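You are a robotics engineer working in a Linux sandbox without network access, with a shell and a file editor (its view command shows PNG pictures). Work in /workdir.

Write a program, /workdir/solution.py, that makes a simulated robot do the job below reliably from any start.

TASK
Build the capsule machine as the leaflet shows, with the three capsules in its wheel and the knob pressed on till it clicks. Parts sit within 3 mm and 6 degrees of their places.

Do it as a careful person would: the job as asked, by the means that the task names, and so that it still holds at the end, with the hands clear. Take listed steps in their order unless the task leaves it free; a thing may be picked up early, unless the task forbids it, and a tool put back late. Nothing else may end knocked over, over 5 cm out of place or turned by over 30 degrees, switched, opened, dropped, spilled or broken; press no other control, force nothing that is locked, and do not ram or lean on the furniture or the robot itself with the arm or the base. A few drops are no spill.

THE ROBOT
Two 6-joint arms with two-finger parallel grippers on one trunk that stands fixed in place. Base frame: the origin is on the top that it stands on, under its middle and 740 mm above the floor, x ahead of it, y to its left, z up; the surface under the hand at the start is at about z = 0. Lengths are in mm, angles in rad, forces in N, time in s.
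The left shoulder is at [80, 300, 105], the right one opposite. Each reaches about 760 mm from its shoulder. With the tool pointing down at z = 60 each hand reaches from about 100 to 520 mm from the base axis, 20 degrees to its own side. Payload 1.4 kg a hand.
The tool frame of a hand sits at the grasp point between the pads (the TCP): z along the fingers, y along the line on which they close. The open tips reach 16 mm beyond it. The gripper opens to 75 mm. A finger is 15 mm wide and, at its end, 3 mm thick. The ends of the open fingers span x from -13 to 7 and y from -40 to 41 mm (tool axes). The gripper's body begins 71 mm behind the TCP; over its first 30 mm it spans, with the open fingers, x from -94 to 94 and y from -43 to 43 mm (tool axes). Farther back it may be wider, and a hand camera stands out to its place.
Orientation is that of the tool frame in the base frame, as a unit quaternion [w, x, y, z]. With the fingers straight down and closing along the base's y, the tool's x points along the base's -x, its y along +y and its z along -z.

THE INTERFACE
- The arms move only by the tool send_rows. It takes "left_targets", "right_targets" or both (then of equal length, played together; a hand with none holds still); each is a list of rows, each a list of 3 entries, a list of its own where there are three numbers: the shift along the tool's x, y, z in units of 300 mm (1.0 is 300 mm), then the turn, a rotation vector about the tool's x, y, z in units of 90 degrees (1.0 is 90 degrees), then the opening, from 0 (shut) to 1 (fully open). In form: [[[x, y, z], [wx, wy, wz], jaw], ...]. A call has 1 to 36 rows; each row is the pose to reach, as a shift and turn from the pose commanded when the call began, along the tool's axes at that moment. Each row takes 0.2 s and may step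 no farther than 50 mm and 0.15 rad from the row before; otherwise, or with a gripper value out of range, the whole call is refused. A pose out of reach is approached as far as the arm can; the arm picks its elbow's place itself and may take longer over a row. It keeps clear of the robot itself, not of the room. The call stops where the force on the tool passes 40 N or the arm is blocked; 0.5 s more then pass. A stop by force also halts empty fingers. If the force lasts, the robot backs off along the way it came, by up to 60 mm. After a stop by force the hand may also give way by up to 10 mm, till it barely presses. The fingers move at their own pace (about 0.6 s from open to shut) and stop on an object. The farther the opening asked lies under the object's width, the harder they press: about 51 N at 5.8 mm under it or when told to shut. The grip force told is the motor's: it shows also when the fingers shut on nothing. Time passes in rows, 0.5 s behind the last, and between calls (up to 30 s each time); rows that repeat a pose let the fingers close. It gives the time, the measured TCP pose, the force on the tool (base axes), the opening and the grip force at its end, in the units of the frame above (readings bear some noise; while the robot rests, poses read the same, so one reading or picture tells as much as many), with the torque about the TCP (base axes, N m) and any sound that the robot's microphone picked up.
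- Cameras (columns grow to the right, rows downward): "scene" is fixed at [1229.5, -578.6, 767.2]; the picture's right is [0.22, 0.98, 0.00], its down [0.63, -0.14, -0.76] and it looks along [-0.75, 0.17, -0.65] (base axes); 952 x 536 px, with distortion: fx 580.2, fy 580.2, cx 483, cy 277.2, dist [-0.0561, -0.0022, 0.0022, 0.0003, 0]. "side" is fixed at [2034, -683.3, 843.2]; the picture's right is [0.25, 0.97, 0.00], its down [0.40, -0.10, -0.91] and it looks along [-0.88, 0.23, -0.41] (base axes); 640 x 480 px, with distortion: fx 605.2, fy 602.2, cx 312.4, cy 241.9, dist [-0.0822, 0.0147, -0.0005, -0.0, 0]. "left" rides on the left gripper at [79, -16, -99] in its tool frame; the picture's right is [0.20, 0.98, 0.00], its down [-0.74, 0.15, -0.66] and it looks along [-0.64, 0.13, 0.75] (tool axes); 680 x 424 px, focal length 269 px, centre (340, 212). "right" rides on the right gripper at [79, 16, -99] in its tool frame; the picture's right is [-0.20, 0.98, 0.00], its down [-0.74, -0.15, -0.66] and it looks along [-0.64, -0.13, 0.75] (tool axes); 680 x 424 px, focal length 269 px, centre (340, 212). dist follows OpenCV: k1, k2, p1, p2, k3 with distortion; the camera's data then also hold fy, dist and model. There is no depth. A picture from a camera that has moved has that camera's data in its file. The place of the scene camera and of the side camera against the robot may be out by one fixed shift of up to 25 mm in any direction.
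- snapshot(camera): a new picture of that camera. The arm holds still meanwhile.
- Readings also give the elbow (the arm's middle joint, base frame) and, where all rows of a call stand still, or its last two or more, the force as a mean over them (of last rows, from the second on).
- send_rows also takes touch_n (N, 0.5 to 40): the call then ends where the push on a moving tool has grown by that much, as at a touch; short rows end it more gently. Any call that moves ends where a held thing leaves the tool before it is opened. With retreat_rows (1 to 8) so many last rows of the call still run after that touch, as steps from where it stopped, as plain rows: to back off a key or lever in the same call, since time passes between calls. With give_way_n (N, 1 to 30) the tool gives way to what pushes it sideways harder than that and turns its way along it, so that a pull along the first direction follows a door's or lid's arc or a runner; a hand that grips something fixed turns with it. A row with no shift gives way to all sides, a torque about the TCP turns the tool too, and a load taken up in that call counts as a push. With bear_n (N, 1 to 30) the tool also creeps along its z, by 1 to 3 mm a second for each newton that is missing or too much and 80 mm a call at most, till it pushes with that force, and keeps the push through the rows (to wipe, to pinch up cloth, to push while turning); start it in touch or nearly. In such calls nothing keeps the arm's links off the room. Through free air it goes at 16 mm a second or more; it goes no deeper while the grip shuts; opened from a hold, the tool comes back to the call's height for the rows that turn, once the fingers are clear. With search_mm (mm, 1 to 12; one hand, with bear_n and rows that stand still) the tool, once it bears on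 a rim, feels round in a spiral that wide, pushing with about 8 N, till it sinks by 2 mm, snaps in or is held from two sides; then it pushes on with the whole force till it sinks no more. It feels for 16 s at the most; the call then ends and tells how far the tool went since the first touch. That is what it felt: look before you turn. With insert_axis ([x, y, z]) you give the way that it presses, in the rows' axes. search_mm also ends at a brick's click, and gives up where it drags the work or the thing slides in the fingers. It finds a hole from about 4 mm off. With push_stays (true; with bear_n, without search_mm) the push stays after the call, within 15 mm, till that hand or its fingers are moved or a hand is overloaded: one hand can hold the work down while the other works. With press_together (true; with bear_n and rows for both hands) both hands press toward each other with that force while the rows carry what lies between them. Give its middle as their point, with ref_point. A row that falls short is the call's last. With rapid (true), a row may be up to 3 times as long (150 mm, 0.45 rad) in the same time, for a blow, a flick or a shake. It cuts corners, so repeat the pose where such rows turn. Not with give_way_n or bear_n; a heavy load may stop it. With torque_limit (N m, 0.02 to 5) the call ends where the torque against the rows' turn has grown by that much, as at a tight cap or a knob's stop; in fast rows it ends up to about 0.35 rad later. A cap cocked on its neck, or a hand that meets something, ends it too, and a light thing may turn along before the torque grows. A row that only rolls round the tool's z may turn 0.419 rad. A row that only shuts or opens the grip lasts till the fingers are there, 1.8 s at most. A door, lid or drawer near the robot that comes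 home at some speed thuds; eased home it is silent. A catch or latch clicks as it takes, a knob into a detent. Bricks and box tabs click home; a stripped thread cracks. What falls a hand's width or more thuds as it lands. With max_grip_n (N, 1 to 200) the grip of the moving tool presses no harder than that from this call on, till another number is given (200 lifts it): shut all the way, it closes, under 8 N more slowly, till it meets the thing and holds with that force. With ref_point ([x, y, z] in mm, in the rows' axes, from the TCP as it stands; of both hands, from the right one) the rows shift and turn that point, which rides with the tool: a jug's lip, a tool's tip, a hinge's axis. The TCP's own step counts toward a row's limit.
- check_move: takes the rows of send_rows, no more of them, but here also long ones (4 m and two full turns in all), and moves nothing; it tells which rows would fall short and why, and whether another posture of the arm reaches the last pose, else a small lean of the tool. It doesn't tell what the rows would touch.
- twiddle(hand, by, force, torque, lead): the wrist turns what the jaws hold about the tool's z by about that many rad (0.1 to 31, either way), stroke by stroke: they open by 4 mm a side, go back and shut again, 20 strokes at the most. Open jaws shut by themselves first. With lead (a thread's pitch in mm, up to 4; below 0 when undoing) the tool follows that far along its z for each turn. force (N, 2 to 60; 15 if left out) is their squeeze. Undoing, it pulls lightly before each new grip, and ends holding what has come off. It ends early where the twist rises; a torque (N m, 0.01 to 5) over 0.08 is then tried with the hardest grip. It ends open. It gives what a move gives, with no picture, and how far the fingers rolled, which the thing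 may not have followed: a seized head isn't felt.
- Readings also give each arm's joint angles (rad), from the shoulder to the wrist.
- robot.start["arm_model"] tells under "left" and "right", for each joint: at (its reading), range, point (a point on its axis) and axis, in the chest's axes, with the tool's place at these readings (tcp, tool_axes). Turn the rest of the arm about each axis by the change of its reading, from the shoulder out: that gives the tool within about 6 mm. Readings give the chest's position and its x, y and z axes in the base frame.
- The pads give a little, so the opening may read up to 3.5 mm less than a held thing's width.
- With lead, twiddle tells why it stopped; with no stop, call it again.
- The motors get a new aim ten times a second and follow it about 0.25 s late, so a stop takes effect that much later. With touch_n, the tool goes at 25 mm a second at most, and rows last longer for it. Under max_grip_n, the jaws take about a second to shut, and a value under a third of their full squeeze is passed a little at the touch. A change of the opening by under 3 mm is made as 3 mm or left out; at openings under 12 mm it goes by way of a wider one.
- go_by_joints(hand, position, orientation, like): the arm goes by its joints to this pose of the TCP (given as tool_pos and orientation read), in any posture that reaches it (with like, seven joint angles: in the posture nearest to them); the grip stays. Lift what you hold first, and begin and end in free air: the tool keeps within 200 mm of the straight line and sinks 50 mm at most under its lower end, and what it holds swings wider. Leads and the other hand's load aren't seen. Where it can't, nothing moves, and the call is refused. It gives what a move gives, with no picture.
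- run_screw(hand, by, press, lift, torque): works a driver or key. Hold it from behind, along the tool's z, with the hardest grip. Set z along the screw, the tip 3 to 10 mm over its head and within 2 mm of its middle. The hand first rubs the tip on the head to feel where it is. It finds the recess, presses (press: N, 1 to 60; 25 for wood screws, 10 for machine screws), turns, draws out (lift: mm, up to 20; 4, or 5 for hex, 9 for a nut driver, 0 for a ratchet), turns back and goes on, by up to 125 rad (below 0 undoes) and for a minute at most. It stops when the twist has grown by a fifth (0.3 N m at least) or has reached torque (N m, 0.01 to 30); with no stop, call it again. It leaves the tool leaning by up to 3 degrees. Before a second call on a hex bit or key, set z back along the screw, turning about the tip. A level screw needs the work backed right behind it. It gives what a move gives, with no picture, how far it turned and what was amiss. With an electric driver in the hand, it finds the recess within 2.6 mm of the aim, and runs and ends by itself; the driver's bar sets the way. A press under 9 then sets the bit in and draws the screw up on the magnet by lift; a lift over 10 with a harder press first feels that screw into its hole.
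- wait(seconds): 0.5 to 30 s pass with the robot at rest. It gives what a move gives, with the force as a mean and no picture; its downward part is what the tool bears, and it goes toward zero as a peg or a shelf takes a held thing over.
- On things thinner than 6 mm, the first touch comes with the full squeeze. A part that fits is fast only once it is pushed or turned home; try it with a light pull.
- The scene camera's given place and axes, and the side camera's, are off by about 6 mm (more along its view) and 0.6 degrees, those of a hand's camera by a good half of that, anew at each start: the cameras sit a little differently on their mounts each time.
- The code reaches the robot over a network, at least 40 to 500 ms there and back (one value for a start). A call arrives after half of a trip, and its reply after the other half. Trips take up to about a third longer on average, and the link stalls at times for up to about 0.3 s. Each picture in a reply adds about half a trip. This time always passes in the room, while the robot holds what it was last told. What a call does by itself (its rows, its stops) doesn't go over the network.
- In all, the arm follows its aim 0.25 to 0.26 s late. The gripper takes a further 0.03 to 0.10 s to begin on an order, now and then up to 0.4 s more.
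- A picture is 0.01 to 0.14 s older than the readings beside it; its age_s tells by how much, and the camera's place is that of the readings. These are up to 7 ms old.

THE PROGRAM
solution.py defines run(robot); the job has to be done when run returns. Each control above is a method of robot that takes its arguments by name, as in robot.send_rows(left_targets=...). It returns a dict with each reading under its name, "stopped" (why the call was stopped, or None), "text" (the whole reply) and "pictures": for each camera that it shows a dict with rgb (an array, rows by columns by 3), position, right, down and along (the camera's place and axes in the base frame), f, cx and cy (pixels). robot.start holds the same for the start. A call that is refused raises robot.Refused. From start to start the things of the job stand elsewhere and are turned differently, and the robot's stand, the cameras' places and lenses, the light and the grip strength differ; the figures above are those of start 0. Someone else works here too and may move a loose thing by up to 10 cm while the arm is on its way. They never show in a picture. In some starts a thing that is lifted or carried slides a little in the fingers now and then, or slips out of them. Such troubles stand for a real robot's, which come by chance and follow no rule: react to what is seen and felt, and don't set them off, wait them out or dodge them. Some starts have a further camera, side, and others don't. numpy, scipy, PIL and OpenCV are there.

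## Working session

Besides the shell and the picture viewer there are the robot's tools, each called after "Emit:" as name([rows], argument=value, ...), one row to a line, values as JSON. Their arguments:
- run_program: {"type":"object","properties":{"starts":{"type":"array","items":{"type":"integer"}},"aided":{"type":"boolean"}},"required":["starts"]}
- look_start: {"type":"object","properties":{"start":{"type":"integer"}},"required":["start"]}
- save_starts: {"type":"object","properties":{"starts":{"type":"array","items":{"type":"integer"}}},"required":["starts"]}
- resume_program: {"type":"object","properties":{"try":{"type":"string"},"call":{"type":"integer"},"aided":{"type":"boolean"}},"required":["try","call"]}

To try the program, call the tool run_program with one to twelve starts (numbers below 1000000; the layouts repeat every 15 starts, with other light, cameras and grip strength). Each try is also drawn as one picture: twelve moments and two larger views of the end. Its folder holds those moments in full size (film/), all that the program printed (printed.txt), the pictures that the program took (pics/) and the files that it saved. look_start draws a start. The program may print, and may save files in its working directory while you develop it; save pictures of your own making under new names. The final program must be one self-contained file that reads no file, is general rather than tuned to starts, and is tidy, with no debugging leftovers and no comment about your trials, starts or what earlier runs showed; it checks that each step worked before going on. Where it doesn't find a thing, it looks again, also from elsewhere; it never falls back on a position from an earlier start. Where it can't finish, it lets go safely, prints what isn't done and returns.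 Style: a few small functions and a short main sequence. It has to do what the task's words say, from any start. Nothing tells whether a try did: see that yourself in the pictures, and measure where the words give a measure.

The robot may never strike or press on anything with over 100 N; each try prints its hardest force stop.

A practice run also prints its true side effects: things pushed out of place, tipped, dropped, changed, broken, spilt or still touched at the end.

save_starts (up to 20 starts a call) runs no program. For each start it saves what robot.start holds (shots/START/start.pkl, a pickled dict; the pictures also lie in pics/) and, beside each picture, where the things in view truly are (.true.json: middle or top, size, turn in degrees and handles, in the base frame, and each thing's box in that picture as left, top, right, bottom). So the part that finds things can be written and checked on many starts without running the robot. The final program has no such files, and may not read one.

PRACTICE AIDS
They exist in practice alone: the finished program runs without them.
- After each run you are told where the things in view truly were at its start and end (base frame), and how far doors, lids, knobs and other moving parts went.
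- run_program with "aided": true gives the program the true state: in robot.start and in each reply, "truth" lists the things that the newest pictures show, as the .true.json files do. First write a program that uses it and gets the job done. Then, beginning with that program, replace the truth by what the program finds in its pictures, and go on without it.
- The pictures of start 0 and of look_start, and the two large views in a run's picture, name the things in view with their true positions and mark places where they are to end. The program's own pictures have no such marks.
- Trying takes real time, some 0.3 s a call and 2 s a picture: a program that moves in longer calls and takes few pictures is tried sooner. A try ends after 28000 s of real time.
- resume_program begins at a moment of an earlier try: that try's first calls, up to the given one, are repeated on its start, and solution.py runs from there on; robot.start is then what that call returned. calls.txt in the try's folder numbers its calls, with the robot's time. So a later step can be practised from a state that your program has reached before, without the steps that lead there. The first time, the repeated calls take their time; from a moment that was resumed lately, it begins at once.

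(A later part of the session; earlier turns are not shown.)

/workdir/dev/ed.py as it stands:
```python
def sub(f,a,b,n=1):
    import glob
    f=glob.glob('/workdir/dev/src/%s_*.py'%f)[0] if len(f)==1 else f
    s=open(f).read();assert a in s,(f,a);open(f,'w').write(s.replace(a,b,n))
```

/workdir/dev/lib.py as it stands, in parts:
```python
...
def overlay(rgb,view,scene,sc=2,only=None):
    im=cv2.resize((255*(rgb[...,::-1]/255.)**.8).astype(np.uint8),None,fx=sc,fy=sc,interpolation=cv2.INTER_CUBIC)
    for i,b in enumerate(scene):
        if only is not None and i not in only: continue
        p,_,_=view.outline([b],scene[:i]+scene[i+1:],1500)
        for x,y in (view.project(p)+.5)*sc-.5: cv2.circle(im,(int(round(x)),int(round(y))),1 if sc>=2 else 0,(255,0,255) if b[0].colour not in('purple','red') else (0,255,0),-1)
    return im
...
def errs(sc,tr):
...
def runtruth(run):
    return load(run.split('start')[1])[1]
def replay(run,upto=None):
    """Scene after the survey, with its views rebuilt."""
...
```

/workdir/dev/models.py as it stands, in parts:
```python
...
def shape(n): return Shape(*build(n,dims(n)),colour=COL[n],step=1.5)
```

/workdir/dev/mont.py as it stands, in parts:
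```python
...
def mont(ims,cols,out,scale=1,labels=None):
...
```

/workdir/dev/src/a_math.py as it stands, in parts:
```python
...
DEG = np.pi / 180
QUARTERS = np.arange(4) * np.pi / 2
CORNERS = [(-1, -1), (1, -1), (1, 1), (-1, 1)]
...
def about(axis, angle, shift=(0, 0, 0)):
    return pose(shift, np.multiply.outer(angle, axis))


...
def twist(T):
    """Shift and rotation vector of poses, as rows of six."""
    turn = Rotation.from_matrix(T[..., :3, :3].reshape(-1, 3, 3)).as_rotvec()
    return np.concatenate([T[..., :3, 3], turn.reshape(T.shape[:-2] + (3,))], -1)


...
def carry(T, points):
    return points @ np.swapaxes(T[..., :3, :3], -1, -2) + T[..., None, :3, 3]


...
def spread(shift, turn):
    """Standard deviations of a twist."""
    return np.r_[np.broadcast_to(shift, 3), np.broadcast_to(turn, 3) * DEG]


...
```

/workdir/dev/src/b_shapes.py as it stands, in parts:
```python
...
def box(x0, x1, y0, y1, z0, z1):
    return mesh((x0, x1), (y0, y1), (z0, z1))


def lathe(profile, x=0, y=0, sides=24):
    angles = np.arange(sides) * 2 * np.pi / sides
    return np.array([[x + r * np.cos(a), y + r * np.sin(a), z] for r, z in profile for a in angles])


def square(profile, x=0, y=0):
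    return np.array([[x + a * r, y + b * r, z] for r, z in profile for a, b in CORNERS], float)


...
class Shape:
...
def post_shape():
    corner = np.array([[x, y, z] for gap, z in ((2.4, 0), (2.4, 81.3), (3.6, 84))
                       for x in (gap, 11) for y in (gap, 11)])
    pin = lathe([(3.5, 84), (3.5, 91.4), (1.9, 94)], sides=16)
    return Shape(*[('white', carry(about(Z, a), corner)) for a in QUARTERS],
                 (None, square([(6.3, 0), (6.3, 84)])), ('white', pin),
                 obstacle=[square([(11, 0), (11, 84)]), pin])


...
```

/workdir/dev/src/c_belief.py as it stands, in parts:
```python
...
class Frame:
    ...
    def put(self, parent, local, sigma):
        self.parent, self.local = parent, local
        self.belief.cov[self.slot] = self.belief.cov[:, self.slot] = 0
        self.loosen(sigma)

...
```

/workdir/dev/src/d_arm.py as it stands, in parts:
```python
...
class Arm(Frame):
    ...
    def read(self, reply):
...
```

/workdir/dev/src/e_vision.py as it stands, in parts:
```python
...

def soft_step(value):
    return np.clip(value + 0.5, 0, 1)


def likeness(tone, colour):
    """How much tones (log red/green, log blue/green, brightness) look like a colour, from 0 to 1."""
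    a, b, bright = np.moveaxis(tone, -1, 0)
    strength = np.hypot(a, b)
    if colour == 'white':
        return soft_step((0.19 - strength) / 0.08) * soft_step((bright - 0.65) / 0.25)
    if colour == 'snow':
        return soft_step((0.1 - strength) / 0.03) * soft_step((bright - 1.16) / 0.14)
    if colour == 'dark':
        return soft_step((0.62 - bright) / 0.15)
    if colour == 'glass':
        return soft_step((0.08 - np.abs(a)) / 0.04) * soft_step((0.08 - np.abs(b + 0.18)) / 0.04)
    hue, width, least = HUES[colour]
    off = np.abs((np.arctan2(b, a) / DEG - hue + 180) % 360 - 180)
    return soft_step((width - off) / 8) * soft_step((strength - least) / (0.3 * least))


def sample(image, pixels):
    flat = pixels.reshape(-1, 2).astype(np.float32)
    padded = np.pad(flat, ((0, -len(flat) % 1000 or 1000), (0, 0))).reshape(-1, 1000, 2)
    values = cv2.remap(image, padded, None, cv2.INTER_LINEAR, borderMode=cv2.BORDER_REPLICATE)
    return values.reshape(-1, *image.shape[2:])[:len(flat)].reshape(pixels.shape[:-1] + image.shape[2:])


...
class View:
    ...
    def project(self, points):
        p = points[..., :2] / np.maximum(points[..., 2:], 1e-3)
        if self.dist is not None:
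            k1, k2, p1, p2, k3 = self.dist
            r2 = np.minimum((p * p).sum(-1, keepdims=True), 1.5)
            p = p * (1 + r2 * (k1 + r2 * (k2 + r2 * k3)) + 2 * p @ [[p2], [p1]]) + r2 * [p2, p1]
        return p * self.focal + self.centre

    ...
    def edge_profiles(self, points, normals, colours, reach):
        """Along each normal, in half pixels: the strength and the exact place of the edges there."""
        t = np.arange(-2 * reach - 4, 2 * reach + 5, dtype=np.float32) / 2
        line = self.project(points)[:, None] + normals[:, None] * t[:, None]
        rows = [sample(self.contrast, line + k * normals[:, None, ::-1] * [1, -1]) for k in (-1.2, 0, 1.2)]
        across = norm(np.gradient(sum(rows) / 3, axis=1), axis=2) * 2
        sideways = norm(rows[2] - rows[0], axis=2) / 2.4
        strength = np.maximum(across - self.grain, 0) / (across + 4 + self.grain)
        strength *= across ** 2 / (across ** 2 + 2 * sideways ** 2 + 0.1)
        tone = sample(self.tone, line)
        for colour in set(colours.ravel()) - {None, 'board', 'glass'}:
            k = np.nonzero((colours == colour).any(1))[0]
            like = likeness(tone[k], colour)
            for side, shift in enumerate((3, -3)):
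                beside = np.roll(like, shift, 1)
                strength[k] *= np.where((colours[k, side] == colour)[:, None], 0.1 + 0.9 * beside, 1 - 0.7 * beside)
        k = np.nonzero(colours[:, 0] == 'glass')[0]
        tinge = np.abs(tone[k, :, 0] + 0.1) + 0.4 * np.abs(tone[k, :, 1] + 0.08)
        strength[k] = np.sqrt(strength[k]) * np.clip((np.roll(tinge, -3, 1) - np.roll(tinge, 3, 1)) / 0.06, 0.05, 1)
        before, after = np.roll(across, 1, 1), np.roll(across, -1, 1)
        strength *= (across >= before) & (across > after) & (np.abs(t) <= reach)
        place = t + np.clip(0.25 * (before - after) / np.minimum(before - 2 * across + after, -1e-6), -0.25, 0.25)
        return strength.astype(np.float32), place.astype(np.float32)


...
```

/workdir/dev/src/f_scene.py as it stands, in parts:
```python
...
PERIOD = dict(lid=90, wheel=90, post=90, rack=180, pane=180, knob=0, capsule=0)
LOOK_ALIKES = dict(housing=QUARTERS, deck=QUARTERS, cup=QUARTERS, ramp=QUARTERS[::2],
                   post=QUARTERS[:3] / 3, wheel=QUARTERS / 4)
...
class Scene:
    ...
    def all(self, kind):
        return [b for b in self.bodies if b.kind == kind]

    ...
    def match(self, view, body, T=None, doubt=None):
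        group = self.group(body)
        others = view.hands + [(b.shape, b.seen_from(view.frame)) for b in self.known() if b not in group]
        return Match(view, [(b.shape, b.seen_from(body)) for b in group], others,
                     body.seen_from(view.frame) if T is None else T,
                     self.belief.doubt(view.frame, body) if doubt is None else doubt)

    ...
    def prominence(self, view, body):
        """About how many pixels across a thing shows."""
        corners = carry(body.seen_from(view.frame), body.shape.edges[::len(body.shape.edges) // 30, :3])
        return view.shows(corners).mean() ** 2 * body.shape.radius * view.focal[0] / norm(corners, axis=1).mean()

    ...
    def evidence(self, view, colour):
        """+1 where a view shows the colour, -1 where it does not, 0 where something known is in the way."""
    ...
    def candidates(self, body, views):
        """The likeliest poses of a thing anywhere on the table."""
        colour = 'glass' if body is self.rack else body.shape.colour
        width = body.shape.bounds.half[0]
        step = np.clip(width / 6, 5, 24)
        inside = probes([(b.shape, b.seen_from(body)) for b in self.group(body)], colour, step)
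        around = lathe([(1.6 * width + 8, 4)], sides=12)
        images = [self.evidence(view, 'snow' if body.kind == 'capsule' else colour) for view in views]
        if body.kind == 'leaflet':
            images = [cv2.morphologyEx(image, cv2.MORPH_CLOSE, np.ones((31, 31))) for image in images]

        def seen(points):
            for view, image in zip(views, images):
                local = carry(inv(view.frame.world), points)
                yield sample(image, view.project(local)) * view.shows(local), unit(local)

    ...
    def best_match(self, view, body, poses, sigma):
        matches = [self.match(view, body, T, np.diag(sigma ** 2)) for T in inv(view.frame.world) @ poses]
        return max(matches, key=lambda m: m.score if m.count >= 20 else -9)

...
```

```bash
cd /workdir; cat dev/harness.py dev/lib.py dev/build.sh dev/ed.py; cat dev/hooks.py; cat dev/fake.py
```

```text
# ======== dev harness
import pickle,time,os,sys,io,traceback,resource
np.set_printoptions(precision=2,suppress=True,linewidth=200)
_IDS={id(s):k for k,s in list(SHAPES.items())+list(enumerate(FINGERS))}
class _P(pickle.Pickler):
    def persistent_id(self,o):
        if isinstance(o,Shape): return ('shape',_IDS[id(o)])
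        if isinstance(o,View): return ('view',0)
        if isinstance(o,type) and o.__name__ in ('Scene','Belief','Frame','Body','Arm','Seat','Plan'): return ('cls',o.__name__)
class _U(pickle.Unpickler):
    def persistent_load(self,p):
        return (SHAPES[p[1]] if isinstance(p[1],str) else FINGERS[p[1]]) if p[0]=='shape' else globals()[p[1]] if p[0]=='cls' else None
def _dump(name,sc,**k):
    with open(name,'wb') as f: _P(f).dump(dict(scene=sc,frames=[v.frame for v in sc.views],rng=RANDOM.bit_generator.state,**k))
def _load(name):
    d=_U(open(name,'rb')).load();sc=d['scene'];sc.spare+=d['frames'];sc.views=[];RANDOM.bit_generator.state=d['rng'];return d
_S=dict(n=0,clock=0,calls=0,t0=time.process_time())
def log(*a): print('[%3d c%3d t%4.0f cpu%3.0f]'%(_S['n'],_S['calls'],_S['clock'],time.process_time()-_S['t0']),*a,file=open('log.txt','a'))
def _name(sc,b): return b.kind+(str(sc.all(b.kind).index(b)) if COUNTS.get(b.kind,1)>1 else '')
def _v(t): return ' '.join('%.1f'%x for x in np.r_[t[:3],t[3:]/DEG])
def _wrap(owner,name):
    def deco(f):
        old=owner[name] if isinstance(owner,dict) else getattr(owner,name)
        def new(*a,**k): return f(old,*a,**k)
        if isinstance(owner,dict): owner[name]=new
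        else: setattr(owner,name,new)
    return deco
def _install():
    @_wrap(Rig,'call')
    def _(old,rig,tool,**k):
        r=old(rig,tool,**k);_S['clock']=r['clock'];_S['calls']+=1;_S['reply']=r
        extra=[l for l in r['text'].split('\n') if l.split(':')[0] not in r]
        if extra: log('   said',extra)
        return r
    @_wrap(Scene,'new_view')
    def _(old,sc,cam,pic):
        _S['n']+=1;_S['calls']+=_S['n']>1
        ok,png=cv2.imencode('.png',pic['rgb'])
        _dump('v%03d.pkl'%_S['n'],sc,camera=cam,picture={**pic,'rgb':png})
        log('view',cam);v=old(sc,cam,pic);v.n=_S['n'];return v
    @_wrap(Scene,'fit')
    def _(old,sc,view,body,*a,**k):
        before=body.seen_from(view.frame);r=old(sc,view,body,*a,**k);m=_S['m']
        log('   fit v%d'%view.n,_name(sc,body),r,'q%.2f n%d s%.1f |'%(m.quality,m.count,getattr(m,'surprise',0)),_v(twist(inv(before)@body.seen_from(view.frame))));return r
    @_wrap(Match,'__init__')
    def _(old,m,*a,**k): old(m,*a,**k);_S['m']=m
    @_wrap(Scene,'fit_fingers')
    def _(old,sc,view,arm):
        b=arm.fingers[0].seen_from(arm.eye);old(sc,view,arm);m=_S['m'];log('   fingers q%.2f n%d |'%(m.quality,m.count),_v(twist(inv(b)@arm.fingers[0].seen_from(arm.eye))))
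    @_wrap(Scene,'find')
    def _(old,sc,body,views):
        r=old(sc,body,views);log('find',_name(sc,body),r,_v(twist(body.world)) if r else '');return r
    @_wrap(Rig,'follow')
    def _(old,rig,arm,path,*a,**k):
        t=old(rig,arm,path,*a,**k);A,B=arm.links(path[-1])[6],arm.tool.world
        log('   move',arm.hand[0],'%.0f'%norm(arm.links(path[0])[6][:3,3]-A[:3,3]),'to',A[:3,3].round(),'miss',(B-A)[:3,3].round(1),((arm.q-path[-1])/DEG).round(1),'F',np.round(_S['reply'][arm.hand+'_ft_force']),'open',arm.opening);return t
    exec(open('/workdir/dev/hooks.py').read(),globals())
_run=run
def run(robot):
    _install()
    try: globals().get('dev_run',_run)(robot)
    except Exception: log(traceback.format_exc())
    log('END rss',resource.getrusage(resource.RUSAGE_SELF).ru_maxrss//1024)
import glob,os,pickle,json,sys,time
os.environ.setdefault('OPENBLAS_NUM_THREADS','1')
for _f in sorted(glob.glob('/workdir/dev/src/*.py')): exec(compile(open(_f).read(),_f,'exec'))
sys.path.insert(0,'/workdir/dev')
from mont import mont
np.set_printoptions(precision=2,suppress=True,linewidth=170)
NAME={'machine housing':'housing','capsule ramp':'ramp','catch cup':'cup','deck plate':'deck','dosing wheel':'wheel','prize capsule':'capsule','grooved post':'post','window pane':'pane'}
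def truthparts(tr):
    P=[]
    for t in tr:
        n=NAME.get(t['name'],t['name']);T=about(Z,t['yaw']*DEG,[*t['centre'][:2],t['foot_top_z'][0]])
        if n=='housing': T=T@pose((0,30,0))
        P.append([n,T])
    return P
def overlay(rgb,view,scene,sc=2,only=None):
    im=cv2.resize((255*(rgb[...,::-1]/255.)**.8).astype(np.uint8),None,fx=sc,fy=sc,interpolation=cv2.INTER_CUBIC)
    for i,b in enumerate(scene):
        if only is not None and i not in only: continue
        p,_,_=view.outline([b],scene[:i]+scene[i+1:],1500)
        for x,y in (view.project(p)+.5)*sc-.5: cv2.circle(im,(int(round(x)),int(round(y))),1 if sc>=2 else 0,(255,0,255) if b[0].colour not in('purple','red') else (0,255,0),-1)
    return im
def load(s):
    st=pickle.load(open(f'/workdir/shots/{s}/start.pkl','rb'))
    tr=truthparts(json.load(open(f'/workdir/shots/{s}/pics/000_scene.true.json'))['things'])
    return st,tr
def errs(sc,tr):
    B=[b for b in sc.known() if b.kind in('housing','deck','wheel')]
    A=np.array([b.world[:2,3] for b in B]);Tt=np.array([[T for n,T in tr if n==b.kind][0][:2,3] for b in B])
    a,b=A-A.mean(0),Tt-Tt.mean(0);ang=np.arctan2((a[:,0]*b[:,1]-a[:,1]*b[:,0]).sum(),(a*b).sum())
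    G=pose([*Tt.mean(0),0])@about(Z,ang)@pose([*-A.mean(0),0]);o={}
    for b in sc.known():
        c=[twist(inv(T)@G@b.world) for n,T in tr if n==b.kind]
        if c:
            e=min(c,key=lambda e:norm(e[:2]));p=PERIOD.get(b.kind,360)
            o[b]=(norm(e[:2]),(e[5]/DEG+p/2)%p-p/2 if p else 0)
    return o,G
def truescene(s):
    st,tr=load(s);sc=Scene(st);v=sc.new_view('scene',st['pictures']['scene'])
    used=[]
    for n,T in tr:
        b=[b for b in sc.all(n) if not b.known][0];b.rest(T,.3,.3)
    for k in('deck','wheel','housing','ramp','cup')*2: sc.fit(v,sc.all(k)[0])
    return st,tr,sc,v
def fullscene(s):
    st,tr=load(s);sc=Scene(st);v=sc.new_view('scene',st['pictures']['scene'])
    for n,T in tr:
        if n!='pane': b=[b for b in sc.all(n) if not b.known][0];b.rest(T,.3,.3)
    P=[T for n,T in tr if n=='pane'];R=P[0].copy();R[:3,3]=np.mean([T[:3,3] for T in P],0)*[1,1,0];sc.rack.rest(R,.3,.3)
    for k in('deck','wheel','housing','ramp','cup')*2: sc.fit(v,sc.all(k)[0])
    for k in('lid','leaflet','knob'): sc.find(sc.all(k)[0],[v])
    return st,tr,sc,v
LAYOUTS=[0,1,2,33,4,5,6,7,8,9,10,11,12,13,14]
exec(open('/workdir/dev/harness.py').read())
def loadview(run,n,fingers=True):
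    d=_load(glob.glob('/workdir/runs/%s/v%03d.pkl'%(run,n))[0]);p=d['picture'];p['rgb']=cv2.imdecode(p['rgb'],-1)
    return d['scene'],d['camera'],p

def runtruth(run):
    return load(run.split('start')[1])[1]
def replay(run,upto=None):
    """Scene after the survey, with its views rebuilt."""
    sc=_load('/workdir/runs/%s/survey.pkl'%run)['scene']
    frames=sc.spare[-len(glob.glob('/workdir/runs/%s/v*.pkl'%run)):];sc.spare=sc.spare[:-len(frames)];rgbs=[]
    for n,fr in enumerate(frames,1):
        s0,cam,p=loadview(run,n);v=s0.new_view(cam,p)
        if cam!='scene': s0.fit_fingers(v,s0.arms[cam])
        v.frame=fr;v.n=n;v.rgb=p['rgb'];sc.views.append(v)
    return sc
def known(sc,v): return [(b.shape,b.seen_from(v.frame)) for b in sc.known()]
cd /workdir; cat dev/src/*.py > solution.py; [ "$1" = final ] || cat dev/harness.py >> solution.py; python -c "import ast;ast.parse(open('/workdir/solution.py').read())"; wc -l solution.py
def sub(f,a,b,n=1):
    import glob
    f=glob.glob('/workdir/dev/src/%s_*.py'%f)[0] if len(f)==1 else f
    s=open(f).read();assert a in s,(f,a);open(f,'w').write(s.replace(a,b,n))
@_wrap(globals(),'survey')
def _(old,rig):
    old(rig);_dump('survey.pkl',rig.scene)
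exec(open('/workdir/dev/lib.py').read())
class Fake:
    def __init__(s,n):
        s.start,_=load(n);sc=Scene(s.start);s.q={h:a.q for h,a in sc.arms.items()};s.arms=sc.arms;s.t=0;s.o=dict(left=75,right=75)
    def rep(s):
        r=dict(stopped=None,text='',clock=s.t)
        for h,q in s.q.items():
            k=s.arms[h].side;r[h+'_joint angles']=[k*q[0],q[1],0,q[2],q[3],k*q[4]+np.pi/2,k*q[5]];r[h+'_opening']=s.o[h];r[h+'_ft_force']=[0,0,0]
        r['text']='clock: 1';return r
    def go_by_joints(s,**k): return s.rep()
    def send_rows(s,**k):
        for h in s.q:
            if h+'_targets' in k:
                T0=chain(s.q[h])[6];P=T0
                for a,b,j in k[h+'_targets']:
                    T=T0@pose(np.array(a)*300,np.array(b)*np.pi/2);d=twist(inv(P)@T);assert norm(d[:3])<50 and norm(d[3:])<.15;P=T;s.t+=.2
                s.q[h]=chain_angles(T);s.o[h]=j*75
        return s.rep()
    def snapshot(s,camera): return dict(pictures=s.start['pictures'])
if __name__=='__main__':
    os.chdir('/workdir/tmp');run(Fake(sys.argv[1]))
```

View /workdir/start0/pics/000_scene.png

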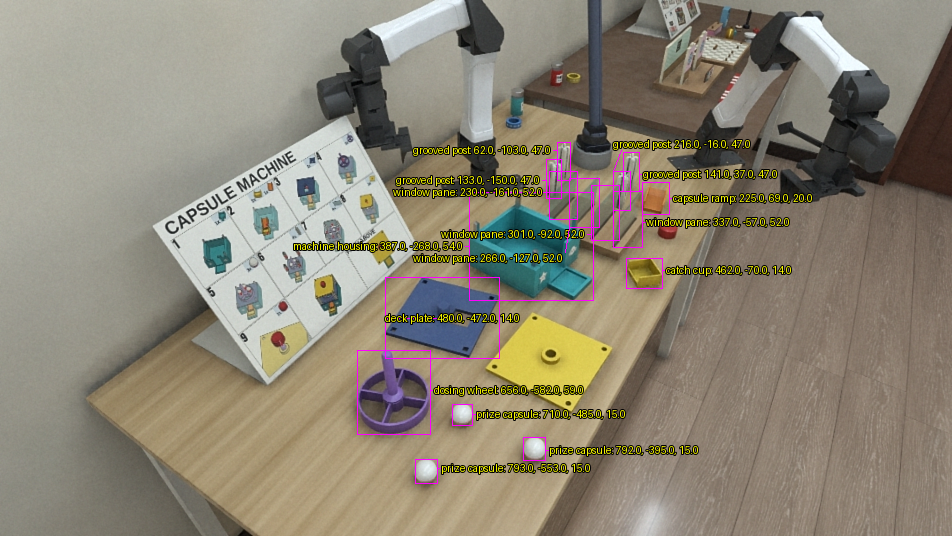

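```bash
cd /workdir; ls runs runs/009_start6 runs/009_start6/pics; cat runs/009_start6/printed.txt | head -80; cat dev/mont.py
```

```text
runs:
002_start1
003_start9
004_start9
005_start9
006_start0
006_start1
006_start2
006_start4
007_start0
007_start1
007_start2
007_start4
007_start5
007_start6
007_start7
007_start8
009_start0
009_start1
009_start2
009_start33
009_start4
009_start5
009_start6
009_start7

runs/009_start6:
calls.txt
film
film.png
pics
printed.txt
solution.py
survey.pkl
v001.pkl
v002.pkl
v003.pkl
v004.pkl
v005.pkl
v006.pkl
v007.pkl

runs/009_start6/pics:
000_left.json
000_left.png
000_right.json
000_right.png
000_scene.json
000_scene.png
000_side.json
000_side.png
004_right.json
004_right.png
008_right.json
008_right.png
012_right.json
012_right.png
019_left.json
019_left.png
023_left.json
023_left.png
024_scene.json
024_scene.png
[  1 c  0 t   0 cpu  0] view scene
[  1 c  0 t   0 cpu  1] find housing True 384.9 -238.0 0.0 0.0 0.0 138.8
[  1 c  0 t   0 cpu  1] find deck True 505.0 -427.9 0.0 0.0 0.0 132.6
[  1 c  0 t   0 cpu  1] find wheel True 650.0 -648.1 0.0 0.0 0.0 -1.4
[  1 c  0 t   0 cpu  2] find lid True 655.4 -309.8 0.0 0.0 0.0 40.7
[  1 c  0 t   0 cpu  2] find leaflet True 384.1 -573.6 0.0 0.0 0.0 139.4
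[  1 c  2 t   8 cpu  2]    move r 162 to [ 296. -224.  228.] miss [ 1.9 -0.3 -2.1] [-0.2  0.2  0.3 -0.5 -0.1 -0.3] F [ 1. -1.  3.] open 75.0
[  2 c  3 t   8 cpu  2] view right
[  2 c  3 t   8 cpu  2]    fingers q0.61 n182 | 4.9 -2.3 5.0 0.6 0.9 -0.3
[  2 c  3 t   8 cpu  2]    fit v2 housing True q0.76 n279 s1.1 | 4.5 7.7 -1.0 -0.8 -1.2 1.7
[  2 c  3 t   8 cpu  2]    fit v2 deck True q0.69 n223 s1.4 | 1.1 2.0 -0.4 0.0 -0.1 -0.3
[  2 c  3 t   8 cpu  2]    fit v2 lid True q0.74 n172 s1.3 | 0.2 1.0 -0.1 -0.0 0.0 0.2
[  2 c  5 t  15 cpu  2]    move r 298 to [ 484. -462.  206.] miss [-0.   1.8 -0.5] [ 0.3  0.2 -0.5  0.8  0.3 -0. ] F [-2.  3. -2.] open 75.0
[  3 c  6 t  15 cpu  2] view right
[  3 c  6 t  15 cpu  3]    fingers q0.73 n151 | 0.3 0.0 -0.2 0.0 0.2 -0.0
[  3 c  6 t  15 cpu  3]    fit v3 deck True q0.68 n395 s1.2 | -4.3 4.6 2.0 0.4 0.4 -0.5
[  3 c  6 t  15 cpu  3]    fit v3 wheel True q0.64 n245 s1.0 | -0.8 -0.2 -1.1 0.1 0.3 0.0
[  3 c  8 t  25 cpu  3]    move r 475 to [ 127. -145.  198.] miss [ 0.3 -1.1 -0.7] [-0.3 -0.   0.1  0.1 -0.  -0.3] F [2. 1. 2.] open 75.0
[  4 c  9 t  25 cpu  3] view right
[  4 c  9 t  25 cpu  3]    fingers q0.65 n151 | 0.0 -0.0 0.1 0.0 0.1 -0.0
[  4 c  9 t  25 cpu  3]    fit v4 housing True q0.74 n297 s1.5 | -0.3 -2.1 -3.2 -0.1 -0.8 0.4
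[  4 c  9 t  25 cpu  3]    fit v4 lid True q0.60 n116 s1.9 | -1.2 0.1 -1.3 0.2 0.1 -0.1
[  4 c 11 t  33 cpu  3]    move r 463 to [ 250. -497.  469.] miss [-3.9  0.3  2.2] [-0.1 -0.4 -0.1  0.1  0.8  0.2] F [ 0.  1. -3.] open 75.0
[  4 c 13 t  39 cpu  3]    move l 333 to [160.  99. 237.] miss [-3.8  4.2 -2.9] [-0.   0.4  0.   1.6 -0.  -0. ] F [ 2. -0.  3.] open 75.0
[  5 c 14 t  39 cpu  3] view left
[  5 c 14 t  39 cpu  3]    fingers q0.62 n165 | 0.8 2.2 -0.3 -0.9 0.6 0.2
[  5 c 14 t  39 cpu  3]    fit v5 housing True q0.66 n201 s2.6 | -13.5 24.2 50.4 5.7 3.2 2.1
[  5 c 14 t  39 cpu  3]    fit v5 deck False q0.46 n25 s0.6 | 0.0 -0.0 0.0 0.0 0.0 0.0
[  5 c 14 t  39 cpu  3]    fit v5 lid True q0.61 n123 s1.0 | 1.3 0.7 1.0 -0.2 -0.1 0.3
[  5 c 14 t  39 cpu  3]    fit v5 wheel None q0.00 n0 s0.0 | -0.0 0.0 0.0 -0.0 -0.0 0.0
[  5 c 16 t  48 cpu  4]    move l 223 to [302. -63. 221.] miss [ 2.9 -4.7  3.3] [ 0.   0.4 -0.9 -0.7 -0.2 -0.2] F [ 0.  2. -2.] open 75.0
[  6 c 17 t  48 cpu  4] view left
[  6 c 17 t  48 cpu  4]    fingers q0.75 n158 | 0.2 -0.0 -0.1 -0.2 0.2 -0.1
[  6 c 17 t  48 cpu  4]    fit v6 housing True q0.74 n340 s0.9 | 0.6 5.7 -2.1 0.6 0.4 -0.1
[  6 c 17 t  48 cpu  4]    fit v6 deck True q0.66 n172 s0.9 | -0.1 0.0 -0.6 -0.1 -0.1 0.0
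[  6 c 17 t  48 cpu  4]    fit v6 wheel True q0.75 n197 s1.2 | 0.2 0.1 -0.9 0.1 0.0 0.1
[  7 c 18 t  48 cpu  4] view scene
[  7 c 18 t  48 cpu  4]    fit v7 housing True q0.74 n342 s1.6 | 0.9 0.2 -0.7 0.0 0.0 -0.0
[  7 c 18 t  48 cpu  4]    fit v7 lid True q0.80 n274 s0.8 | -0.0 -0.0 -0.1 0.0 -0.0 -0.0
[  7 c 18 t  48 cpu  4]    fit v7 deck True q0.67 n297 s0.7 | 0.1 -0.1 -0.0 -0.0 0.0 -0.0
[  7 c 18 t  48 cpu  5]    fit v5 ramp True q0.74 n167 s1.7 | -0.7 -1.5 -0.8 0.1 0.1 -0.1
[  7 c 18 t  48 cpu  5]    fit v1 ramp True q0.83 n125 s3.8 | -1.3 -0.6 -1.4 0.1 0.1 -0.0
[  7 c 18 t  48 cpu  5] find ramp True 344.5 -37.5 0.0 0.0 0.0 150.5
[  7 c 18 t  48 cpu  6]    fit v7 knob True q0.88 n48 s2.2 | 1.3 -0.2 -0.2 -0.0 0.0 0.0
[  7 c 18 t  48 cpu  6]    fit v1 knob True q0.88 n48 s1.1 | 0.3 -0.1 0.0 -0.0 0.0 0.0
[  7 c 18 t  48 cpu  6] find knob True 579.3 -167.4 0.0 0.0 0.0 5.0
[  7 c 18 t  48 cpu  7]    fit v4 cup True q0.78 n167 s1.4 | -0.8 -0.5 0.2 -0.0 0.0 -0.1
[  7 c 18 t  48 cpu  7]    fit v1 cup True q0.78 n155 s2.6 | 0.6 0.4 -1.2 0.1 0.0 -0.0
[  7 c 18 t  48 cpu  7] find cup True 210.9 85.4 0.0 -0.0 -0.0 -137.8
[  7 c 18 t  48 cpu  8]    fit v7 capsule0 True q0.80 n48 s1.3 | 0.2 0.1 -0.3 0.0 -0.0 0.0
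[  7 c 18 t  48 cpu  8]    fit v1 capsule0 True q0.79 n47 s0.8 | -0.0 0.1 -0.2 0.0 -0.0 0.0
[  7 c 18 t  48 cpu  8] find capsule0 True 555.9 -584.2 0.0 0.0 0.0 34.1
[  7 c 18 t  48 cpu  8]    fit v1 capsule1 True q0.80 n41 s2.0 | 0.2 0.4 -0.3 0.0 -0.0 0.0
[  7 c 18 t  48 cpu  8]    fit v7 capsule1 True q0.83 n41 s1.5 | 0.1 0.1 -0.2 0.0 -0.0 0.0
[  7 c 18 t  48 cpu  8] find capsule1 True 469.4 -566.6 0.0 0.0 0.0 14.0
[  7 c 18 t  48 cpu  9]    fit v7 capsule2 True q0.82 n46 s0.4 | -0.2 -0.1 -0.2 -0.0 0.0 0.0
[  7 c 18 t  48 cpu  9]    fit v2 capsule2 True q0.76 n43 s0.6 | -0.0 0.1 -0.2 -0.0 0.0 0.0
[  7 c 18 t  48 cpu  9] find capsule2 True 734.1 -430.5 0.0 0.0 0.0 -42.0
[  7 c 18 t  48 cpu 12]    fit v4 rack True q0.63 n395 s5.0 | -0.1 -0.1 0.1 -0.2 -0.1 -0.1
[  7 c 18 t  48 cpu 12]    fit v5 rack True q0.76 n393 s2.0 | 0.8 0.5 1.3 0.2 -0.1 0.0
[  7 c 18 t  48 cpu 12] find rack True 209.0 -147.1 0.0 0.0 0.0 139.9
[  7 c 18 t  48 cpu 15] find post0 False 
[  7 c 18 t  48 cpu 15] END rss 199
import sys,cv2,numpy as np,os
def mont(ims,cols,out,scale=1,labels=None):
    h=max(i.shape[0] for i in ims);w=max(i.shape[1] for i in ims)
    rows=(len(ims)+cols-1)//cols
    M=np.zeros((rows*h,cols*w,3),np.uint8)
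    for k,i in enumerate(ims):
        i=i.copy()
        if labels: cv2.putText(i,str(labels[k]),(4,16),0,0.55,(0,0,255),2)
        M[k//cols*h:k//cols*h+i.shape[0],k%cols*w:k%cols*w+i.shape[1]]=i
    if scale!=1: M=cv2.resize(M,None,fx=scale,fy=scale,interpolation=cv2.INTER_AREA if scale<1 else cv2.INTER_CUBIC)
    cv2.imwrite(out,M)
if __name__=='__main__':
    cols=int(sys.argv[1]);sc=float(sys.argv[2]);fs=sys.argv[3:]
    mont([cv2.imread(f) for f in fs],cols,'/workdir/tmp/a.png',sc,[os.path.basename(f)[:-4] for f in fs])
```

```bash
cd /workdir; cat > dev/t5.py <<'E'
exec(open('/workdir/dev/lib.py').read())
ims=[]
for run in ['009_start0','009_start2','009_start6','009_start7']:
    sc=replay(run);tr=runtruth(run);e,G=errs(sc,tr);Gi=inv(G)
    P=[Gi@T for n,T in tr if n=='post']
    c=[]
    for T in P:
        b=sc.all('post')[0];b.put(None,T,spread([4,4,1],[.4,.4,5]))
        for v in sc.views: c.append((sc.prominence(v,b),v,T))
    c.sort(key=lambda x:-x[0])
    for p,v,T in c[:12:2]:
        b.put(None,T,spread([4,4,1],[.4,.4,5]))
        m=sc.match(v,b,inv(v.frame.world)@T,np.diag(spread([4,4,1],[.4,.4,5])**2))
        px=v.project(carry(m.pose,[[0,0,47]]))[0].astype(int)
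        x0,y0=np.clip(px-50,0,v.size-100)
        im=cv2.resize(v.rgb[y0:y0+100,x0:x0+100,::-1],None,fx=2.4,fy=2.4,interpolation=cv2.INTER_CUBIC)
        t=sample(v.tone,v.project(carry(m.pose,np.array([[0,0,z] for z in (30,45,60)]))));
        cv2.putText(im,'q%.2f v%d'%(m.quality,v.n),(2,14),0,.5,(0,0,255),1)
        cv2.putText(im,'%.2f %.2f %.2f'%tuple(t.mean(0)),(2,232),0,.5,(0,0,255),1)
        ims.append(im)
mont(ims,6,'/workdir/tmp/a.png')
E
python dev/t5.py
```

```text
(no output)
```

View /workdir/tmp/a.png

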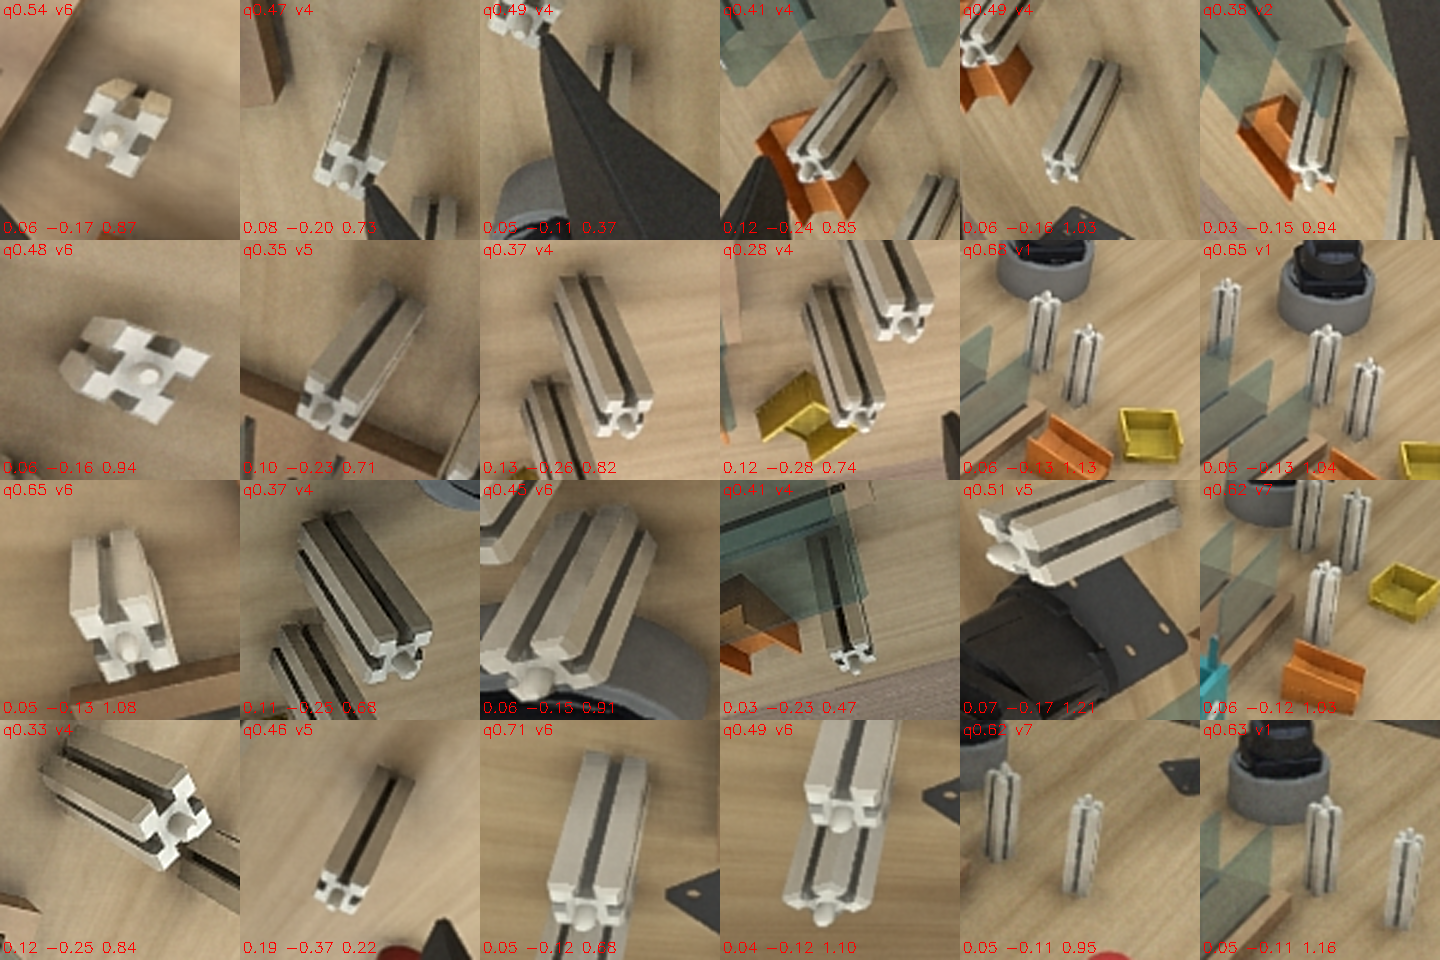

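```bash
cd /workdir; python - <<'E'
exec(open('dev/ed.py').read())
sub('b','''    return Shape(*[('white', carry(about(Z, a), corner)) for a in QUARTERS],
                 (None, square([(6.3, 0), (6.3, 84)])), ('white', pin),
                 obstacle=[square([(11, 0), (11, 84)]), pin])''','''    grooves = [('shade', carry(about(Z, a), box(-10.9, 10.9, -2.3, 2.3, 0, 81))) for a in QUARTERS[:2]]
    return Shape(('ivory', square([(6.3, 0), (6.3, 84)])), *[('ivory', carry(about(Z, a), corner)) for a in QUARTERS],
                 ('ivory', pin), *grooves, obstacle=[square([(11, 0), (11, 84)]), pin])''')
sub('e',"""- {None, 'board', 'glass'}:""","""- {None, 'board', 'glass', 'ivory', 'shade'}:""")
sub('e',"""        k = np.nonzero(colours[:, 0] == 'glass')[0]
""","""        shaded = (colours == 'shade') @ [1, -1]
        rising = (np.roll(tone[..., 2], -2, 1) - np.roll(tone[..., 2], 2, 1)) * shaded[:, None]
        strength *= np.where(shaded[:, None], np.clip(rising / 0.08, 0.05, 1), 1)
        k = np.nonzero(colours[:, 0] == 'glass')[0]
""")
E
cat > dev/t5.py <<'E'
exec(open('/workdir/dev/lib.py').read())
ims=[];Q=[];TT=[]
for run in ['009_start0','009_start2','009_start6','009_start7']:
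    sc=replay(run);tr=runtruth(run);e,G=errs(sc,tr);Gi=inv(G)
    P=[Gi@T for n,T in tr if n=='post']
    c=[]
    for T in P:
        b=sc.all('post')[0];b.put(None,T,spread([4,4,1],[.4,.4,5]))
        for v in sc.views: c.append((sc.prominence(v,b),v,T))
    c.sort(key=lambda x:-x[0])
    for i,(p,v,T) in enumerate(c[:12]):
        b.put(None,T,spread([4,4,1],[.4,.4,5]))
        m=sc.match(v,b,inv(v.frame.world)@T,np.diag(spread([4,4,1.5],[.4,.4,5])**2))
        t=sample(v.tone,v.project(carry(m.pose,np.array([[x*7,y*7,84] for x,y in CORNERS]))));TT.append(np.median(t,0));Q.append(m.quality)
        if i%2: continue
        px=v.project(carry(m.pose,[[0,0,47]]))[0].astype(int)
        x0,y0=np.clip(px-50,0,v.size-100)
        try: im=overlay(v.rgb,v,[(b.shape,m.pose)]+v.hands,2,[0])[2*y0:2*y0+200,2*x0:2*x0+200].copy()
        except Exception: continue
        cv2.putText(im,'q%.2f v%d n%d'%(m.quality,v.n,m.count),(2,14),0,.5,(0,0,255),1)
        ims.append(im)
print(np.round(Q,2));print(np.quantile(TT,[.05,.25,.5,.75,.95],axis=0))
mont(ims,6,'/workdir/tmp/a.png')
E
python dev/t5.py
```

```text
[0.69 0.79 0.73 0.74 0.79 0.79 0.8  0.76 0.76 0.   0.81 0.86 0.65 0.66 0.75 0.74 0.83 0.8  0.84 0.81 0.78 0.75 0.75 0.73 0.74 0.79 0.84 0.84 0.81 0.74 0.81 0.   0.84 0.72 0.7  0.72 0.81 0.78 0.83
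 0.79 0.8  0.82 0.55 0.72 0.77 0.74 0.73 0.71]
[[ 0.02 -0.14  0.58]
 [ 0.03 -0.13  1.27]
 [ 0.04 -0.11  1.43]
 [ 0.04 -0.1   1.5 ]
 [ 0.06 -0.08  1.56]]
```

View /workdir/tmp/a.png

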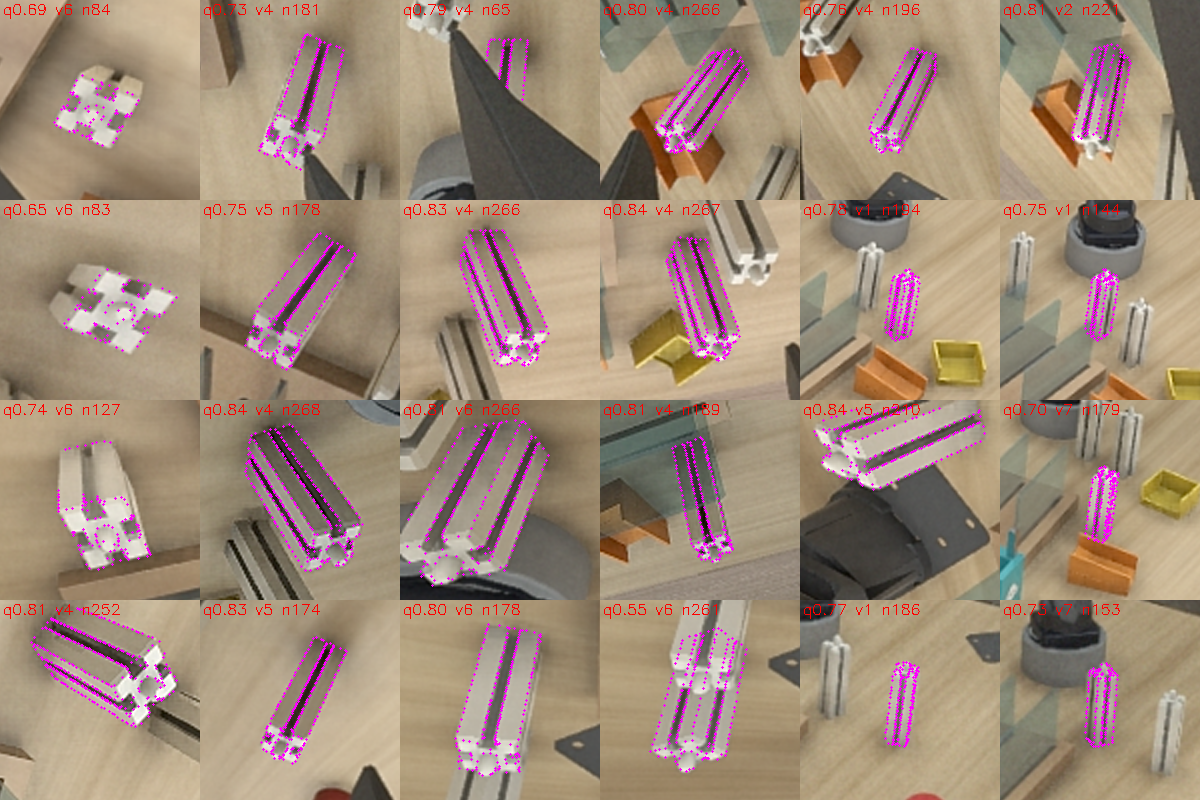

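```bash
cd /workdir; python - <<'E'
exec(open('dev/ed.py').read())
sub('e',"""    if colour == 'white':
        return soft_step((0.19 - strength) / 0.08) * soft_step((bright - 0.65) / 0.25)
    if colour == 'snow':
        return soft_step((0.1 - strength) / 0.03) * soft_step((bright - 1.16) / 0.14)
""","""    if colour in PALE:
        most, least = PALE[colour]
        return soft_step((most - strength) / (0.35 * most)) * soft_step((bright - least) / 0.2)
""")
sub('e',"""

def soft_step""","""PALE = dict(white=(0.19, 0.65), ivory=(0.19, 1.12), snow=(0.1, 1.16))


def soft_step""")
sub('f',"""        around = lathe([(1.6 * width + 8, 4)], sides=12)
""","""        if body.kind == 'post':
            inside[:, 2] = 84
        around = lathe([(1.6 * width + 8, inside[:, 2].mean())], sides=12)
""")
E
cat > dev/t6.py <<'E'
exec(open('/workdir/dev/lib.py').read())
os.chdir('/workdir/tmp')
for run in sys.argv[2:] or ['009_start%d'%i for i in (0,1,2,33,4,5,6,7)]:
    sc=replay(run);tr=runtruth(run);e,G=errs(sc,tr);Gi=inv(G)
    kind=sys.argv[1];t0=time.process_time()
    for b in sc.all(kind): b.found=False
    if kind=='rack':
        P=[T for n,T in tr if n=='pane'];R=P[0].copy();R[:3,3]=np.mean([T[:3,3] for T in P],0)*[1,1,0];P=[Gi@R]
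    else: P=[Gi@T for n,T in tr if n==kind]
    b=sc.all(kind)[0];out=[]
    for T in list(sc.candidates(b,sc.views)):
        E=min([twist(inv(p)@T) for p in P],key=lambda e:norm(e[:2]));per=PERIOD[kind] or 1
        reach = np.clip(b.shape.bounds.half[0] / 10, 4, 15);sigma = spread([reach, reach, 1.5], [0.4, 0.4, 8])
        b.put(None,T,sigma);ranked=sorted(sc.views,key=lambda v:-sc.prominence(v,b))[:3]
        ms=[sc.best_match(v,b,T@about(Z,LOOK_ALIKES.get(kind,[0])),sigma) for v in ranked]
        out.append('%.0f/%.0f:'%(norm(E[:2]),(E[5]/DEG+per/2)%per-per/2)+','.join('%.2f'%m.score for m in ms))
    print(run,' | '.join(out),'%.0fs'%(time.process_time()-t0))
E
python dev/t6.py post > tmp/o1.txt & python dev/t6.py rack; wait; cat tmp/o1.txt
```

```text
009_start0 889/76:0.05,0.07,-inf | 907/88:0.08,0.08,-inf | 965/-77:0.06,0.07,-inf | 931/89:0.09,0.09,-inf | 907/88:0.08,0.07,-inf 4s
009_start1 949/-80:0.06,0.06,0.17 | 944/-80:0.06,0.05,0.17 | 948/-81:0.06,0.05,0.18 | 949/-81:0.06,0.06,0.18 | 928/-81:0.08,0.08,0.22 4s
009_start2 933/-83:0.11,0.11,0.17 | 822/82:0.09,0.10,-inf | 817/-90:0.07,0.06,-inf | 854/75:0.09,0.10,-inf | 129/-32:0.21,0.32,0.28 4s
009_start33 4/3:0.69,0.71,0.72 | 49/-79:0.19,0.23,0.18 | 48/3:0.48,0.55,0.57 | 950/-61:0.06,0.08,-inf | 968/-47:0.07,0.07,0.22 4s
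009_start4 458/78:0.10,0.10,-inf | 458/78:0.10,0.11,-inf | 452/68:0.05,0.05,-inf | 459/78:0.10,0.10,-inf | 459/79:0.10,0.11,-inf 4s
009_start5 778/79:0.05,0.05,-inf | 801/84:0.09,0.09,-inf | 782/81:0.06,0.06,-inf | 782/86:0.07,0.05,-inf | 818/75:0.07,0.06,-inf 4s
009_start6 25/-26:0.28,0.27,0.25 | 30/-18:0.66,0.31,0.22 | 35/28:0.18,0.21,0.22 | 73/-32:0.17,0.20,0.30 | 11/-64:0.15,0.16,0.22 4s
009_start7 749/78:0.01,0.03,0.38 | 59/87:0.22,0.19,0.17 | 786/72:0.07,0.07,0.47 | 830/75:0.07,0.07,0.42 | 741/71:0.07,0.08,0.44 4s
009_start0 1/0:0.75,0.78,0.74 | 420/16:0.14,0.26,0.14 | 374/-2:0.29,0.12,-inf | 356/-10:0.35,0.09,-inf | 407/-5:0.04,0.31,-inf 3s
009_start1 8/-37:0.76,0.59,0.75 | 586/44:0.52,0.02,0.02 | 728/-36:0.16,-inf,0.21 | 585/32:-inf,0.10,-inf | 717/-36:0.15,-inf,0.16 3s
009_start2 623/-23:0.14,0.11,0.09 | 3/19:0.80,0.71,0.73 | 2/-1:0.81,0.76,0.76 | 672/-36:-inf,0.18,0.13 | 653/-35:-inf,0.17,0.18 3s
009_start33 1/4:0.79,-inf,0.73 | 3/2:0.82,0.79,-inf | 2/-2:0.77,0.73,0.82 | 3/-1:0.78,0.77,0.83 | 814/-4:0.37,0.38,0.36 3s
009_start4 3/6:0.70,0.70,0.79 | 480/1:0.16,0.17,-inf | 679/-7:0.03,0.09,0.09 | 744/-11:-inf,0.25,0.26 | 721/-9:-inf,0.29,0.29 3s
009_start5 279/44:0.27,0.25,0.24 | 287/-39:0.19,0.25,0.24 | 8/-43:0.72,0.71,0.42 | 286/-21:0.23,0.26,0.24 | 293/-19:0.24,0.25,0.24 3s
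009_start6 202/45:0.07,0.10,0.17 | 194/44:0.06,0.26,0.17 | 209/36:0.06,0.14,0.17 | 193/-30:0.08,-inf,0.15 | 189/-31:0.11,-inf,0.17 3s
009_start7 7/0:0.56,0.70,0.71 | 428/20:-inf,-inf,-inf | 4/3:0.84,0.78,0.77 | 430/-5:-inf,-inf,-inf | 426/17:-inf,-inf,-inf 3s
```

```bash
cd /workdir; cat > dev/t7.py <<'E'
exec(open('/workdir/dev/lib.py').read())
os.chdir('/workdir/tmp')
ims=[]
for run,kind,col in (('009_start6','post','ivory'),('009_start4','rack','glass')):
    sc=replay(run)
    for b in sc.all(kind): b.found=False
    b=sc.all(kind)[0];C=list(sc.candidates(b,sc.views))
    for v in sc.views[1:]:
        e=sc.evidence(v,col);im=v.rgb[...,::-1].astype(float)*.6
        im[...,1]+=np.maximum(e,0)*120;im[...,2]+=(np.abs(e)<.01)*60
        im=np.clip(im,0,255).astype(np.uint8)
        for T in C:
            p=carry(inv(v.frame.world)@T,np.array([[0,0,0],[0,0,84.]]))
            if p[:,2].min()>10: a,c=v.project(p).astype(int);cv2.line(im,tuple(a),tuple(c),(255,0,255),2)
        ims.append(cv2.resize(im,(476,297)))
mont(ims,3,'/workdir/tmp/a.png')
E
python dev/t7.py
```

```text
(no output)
```

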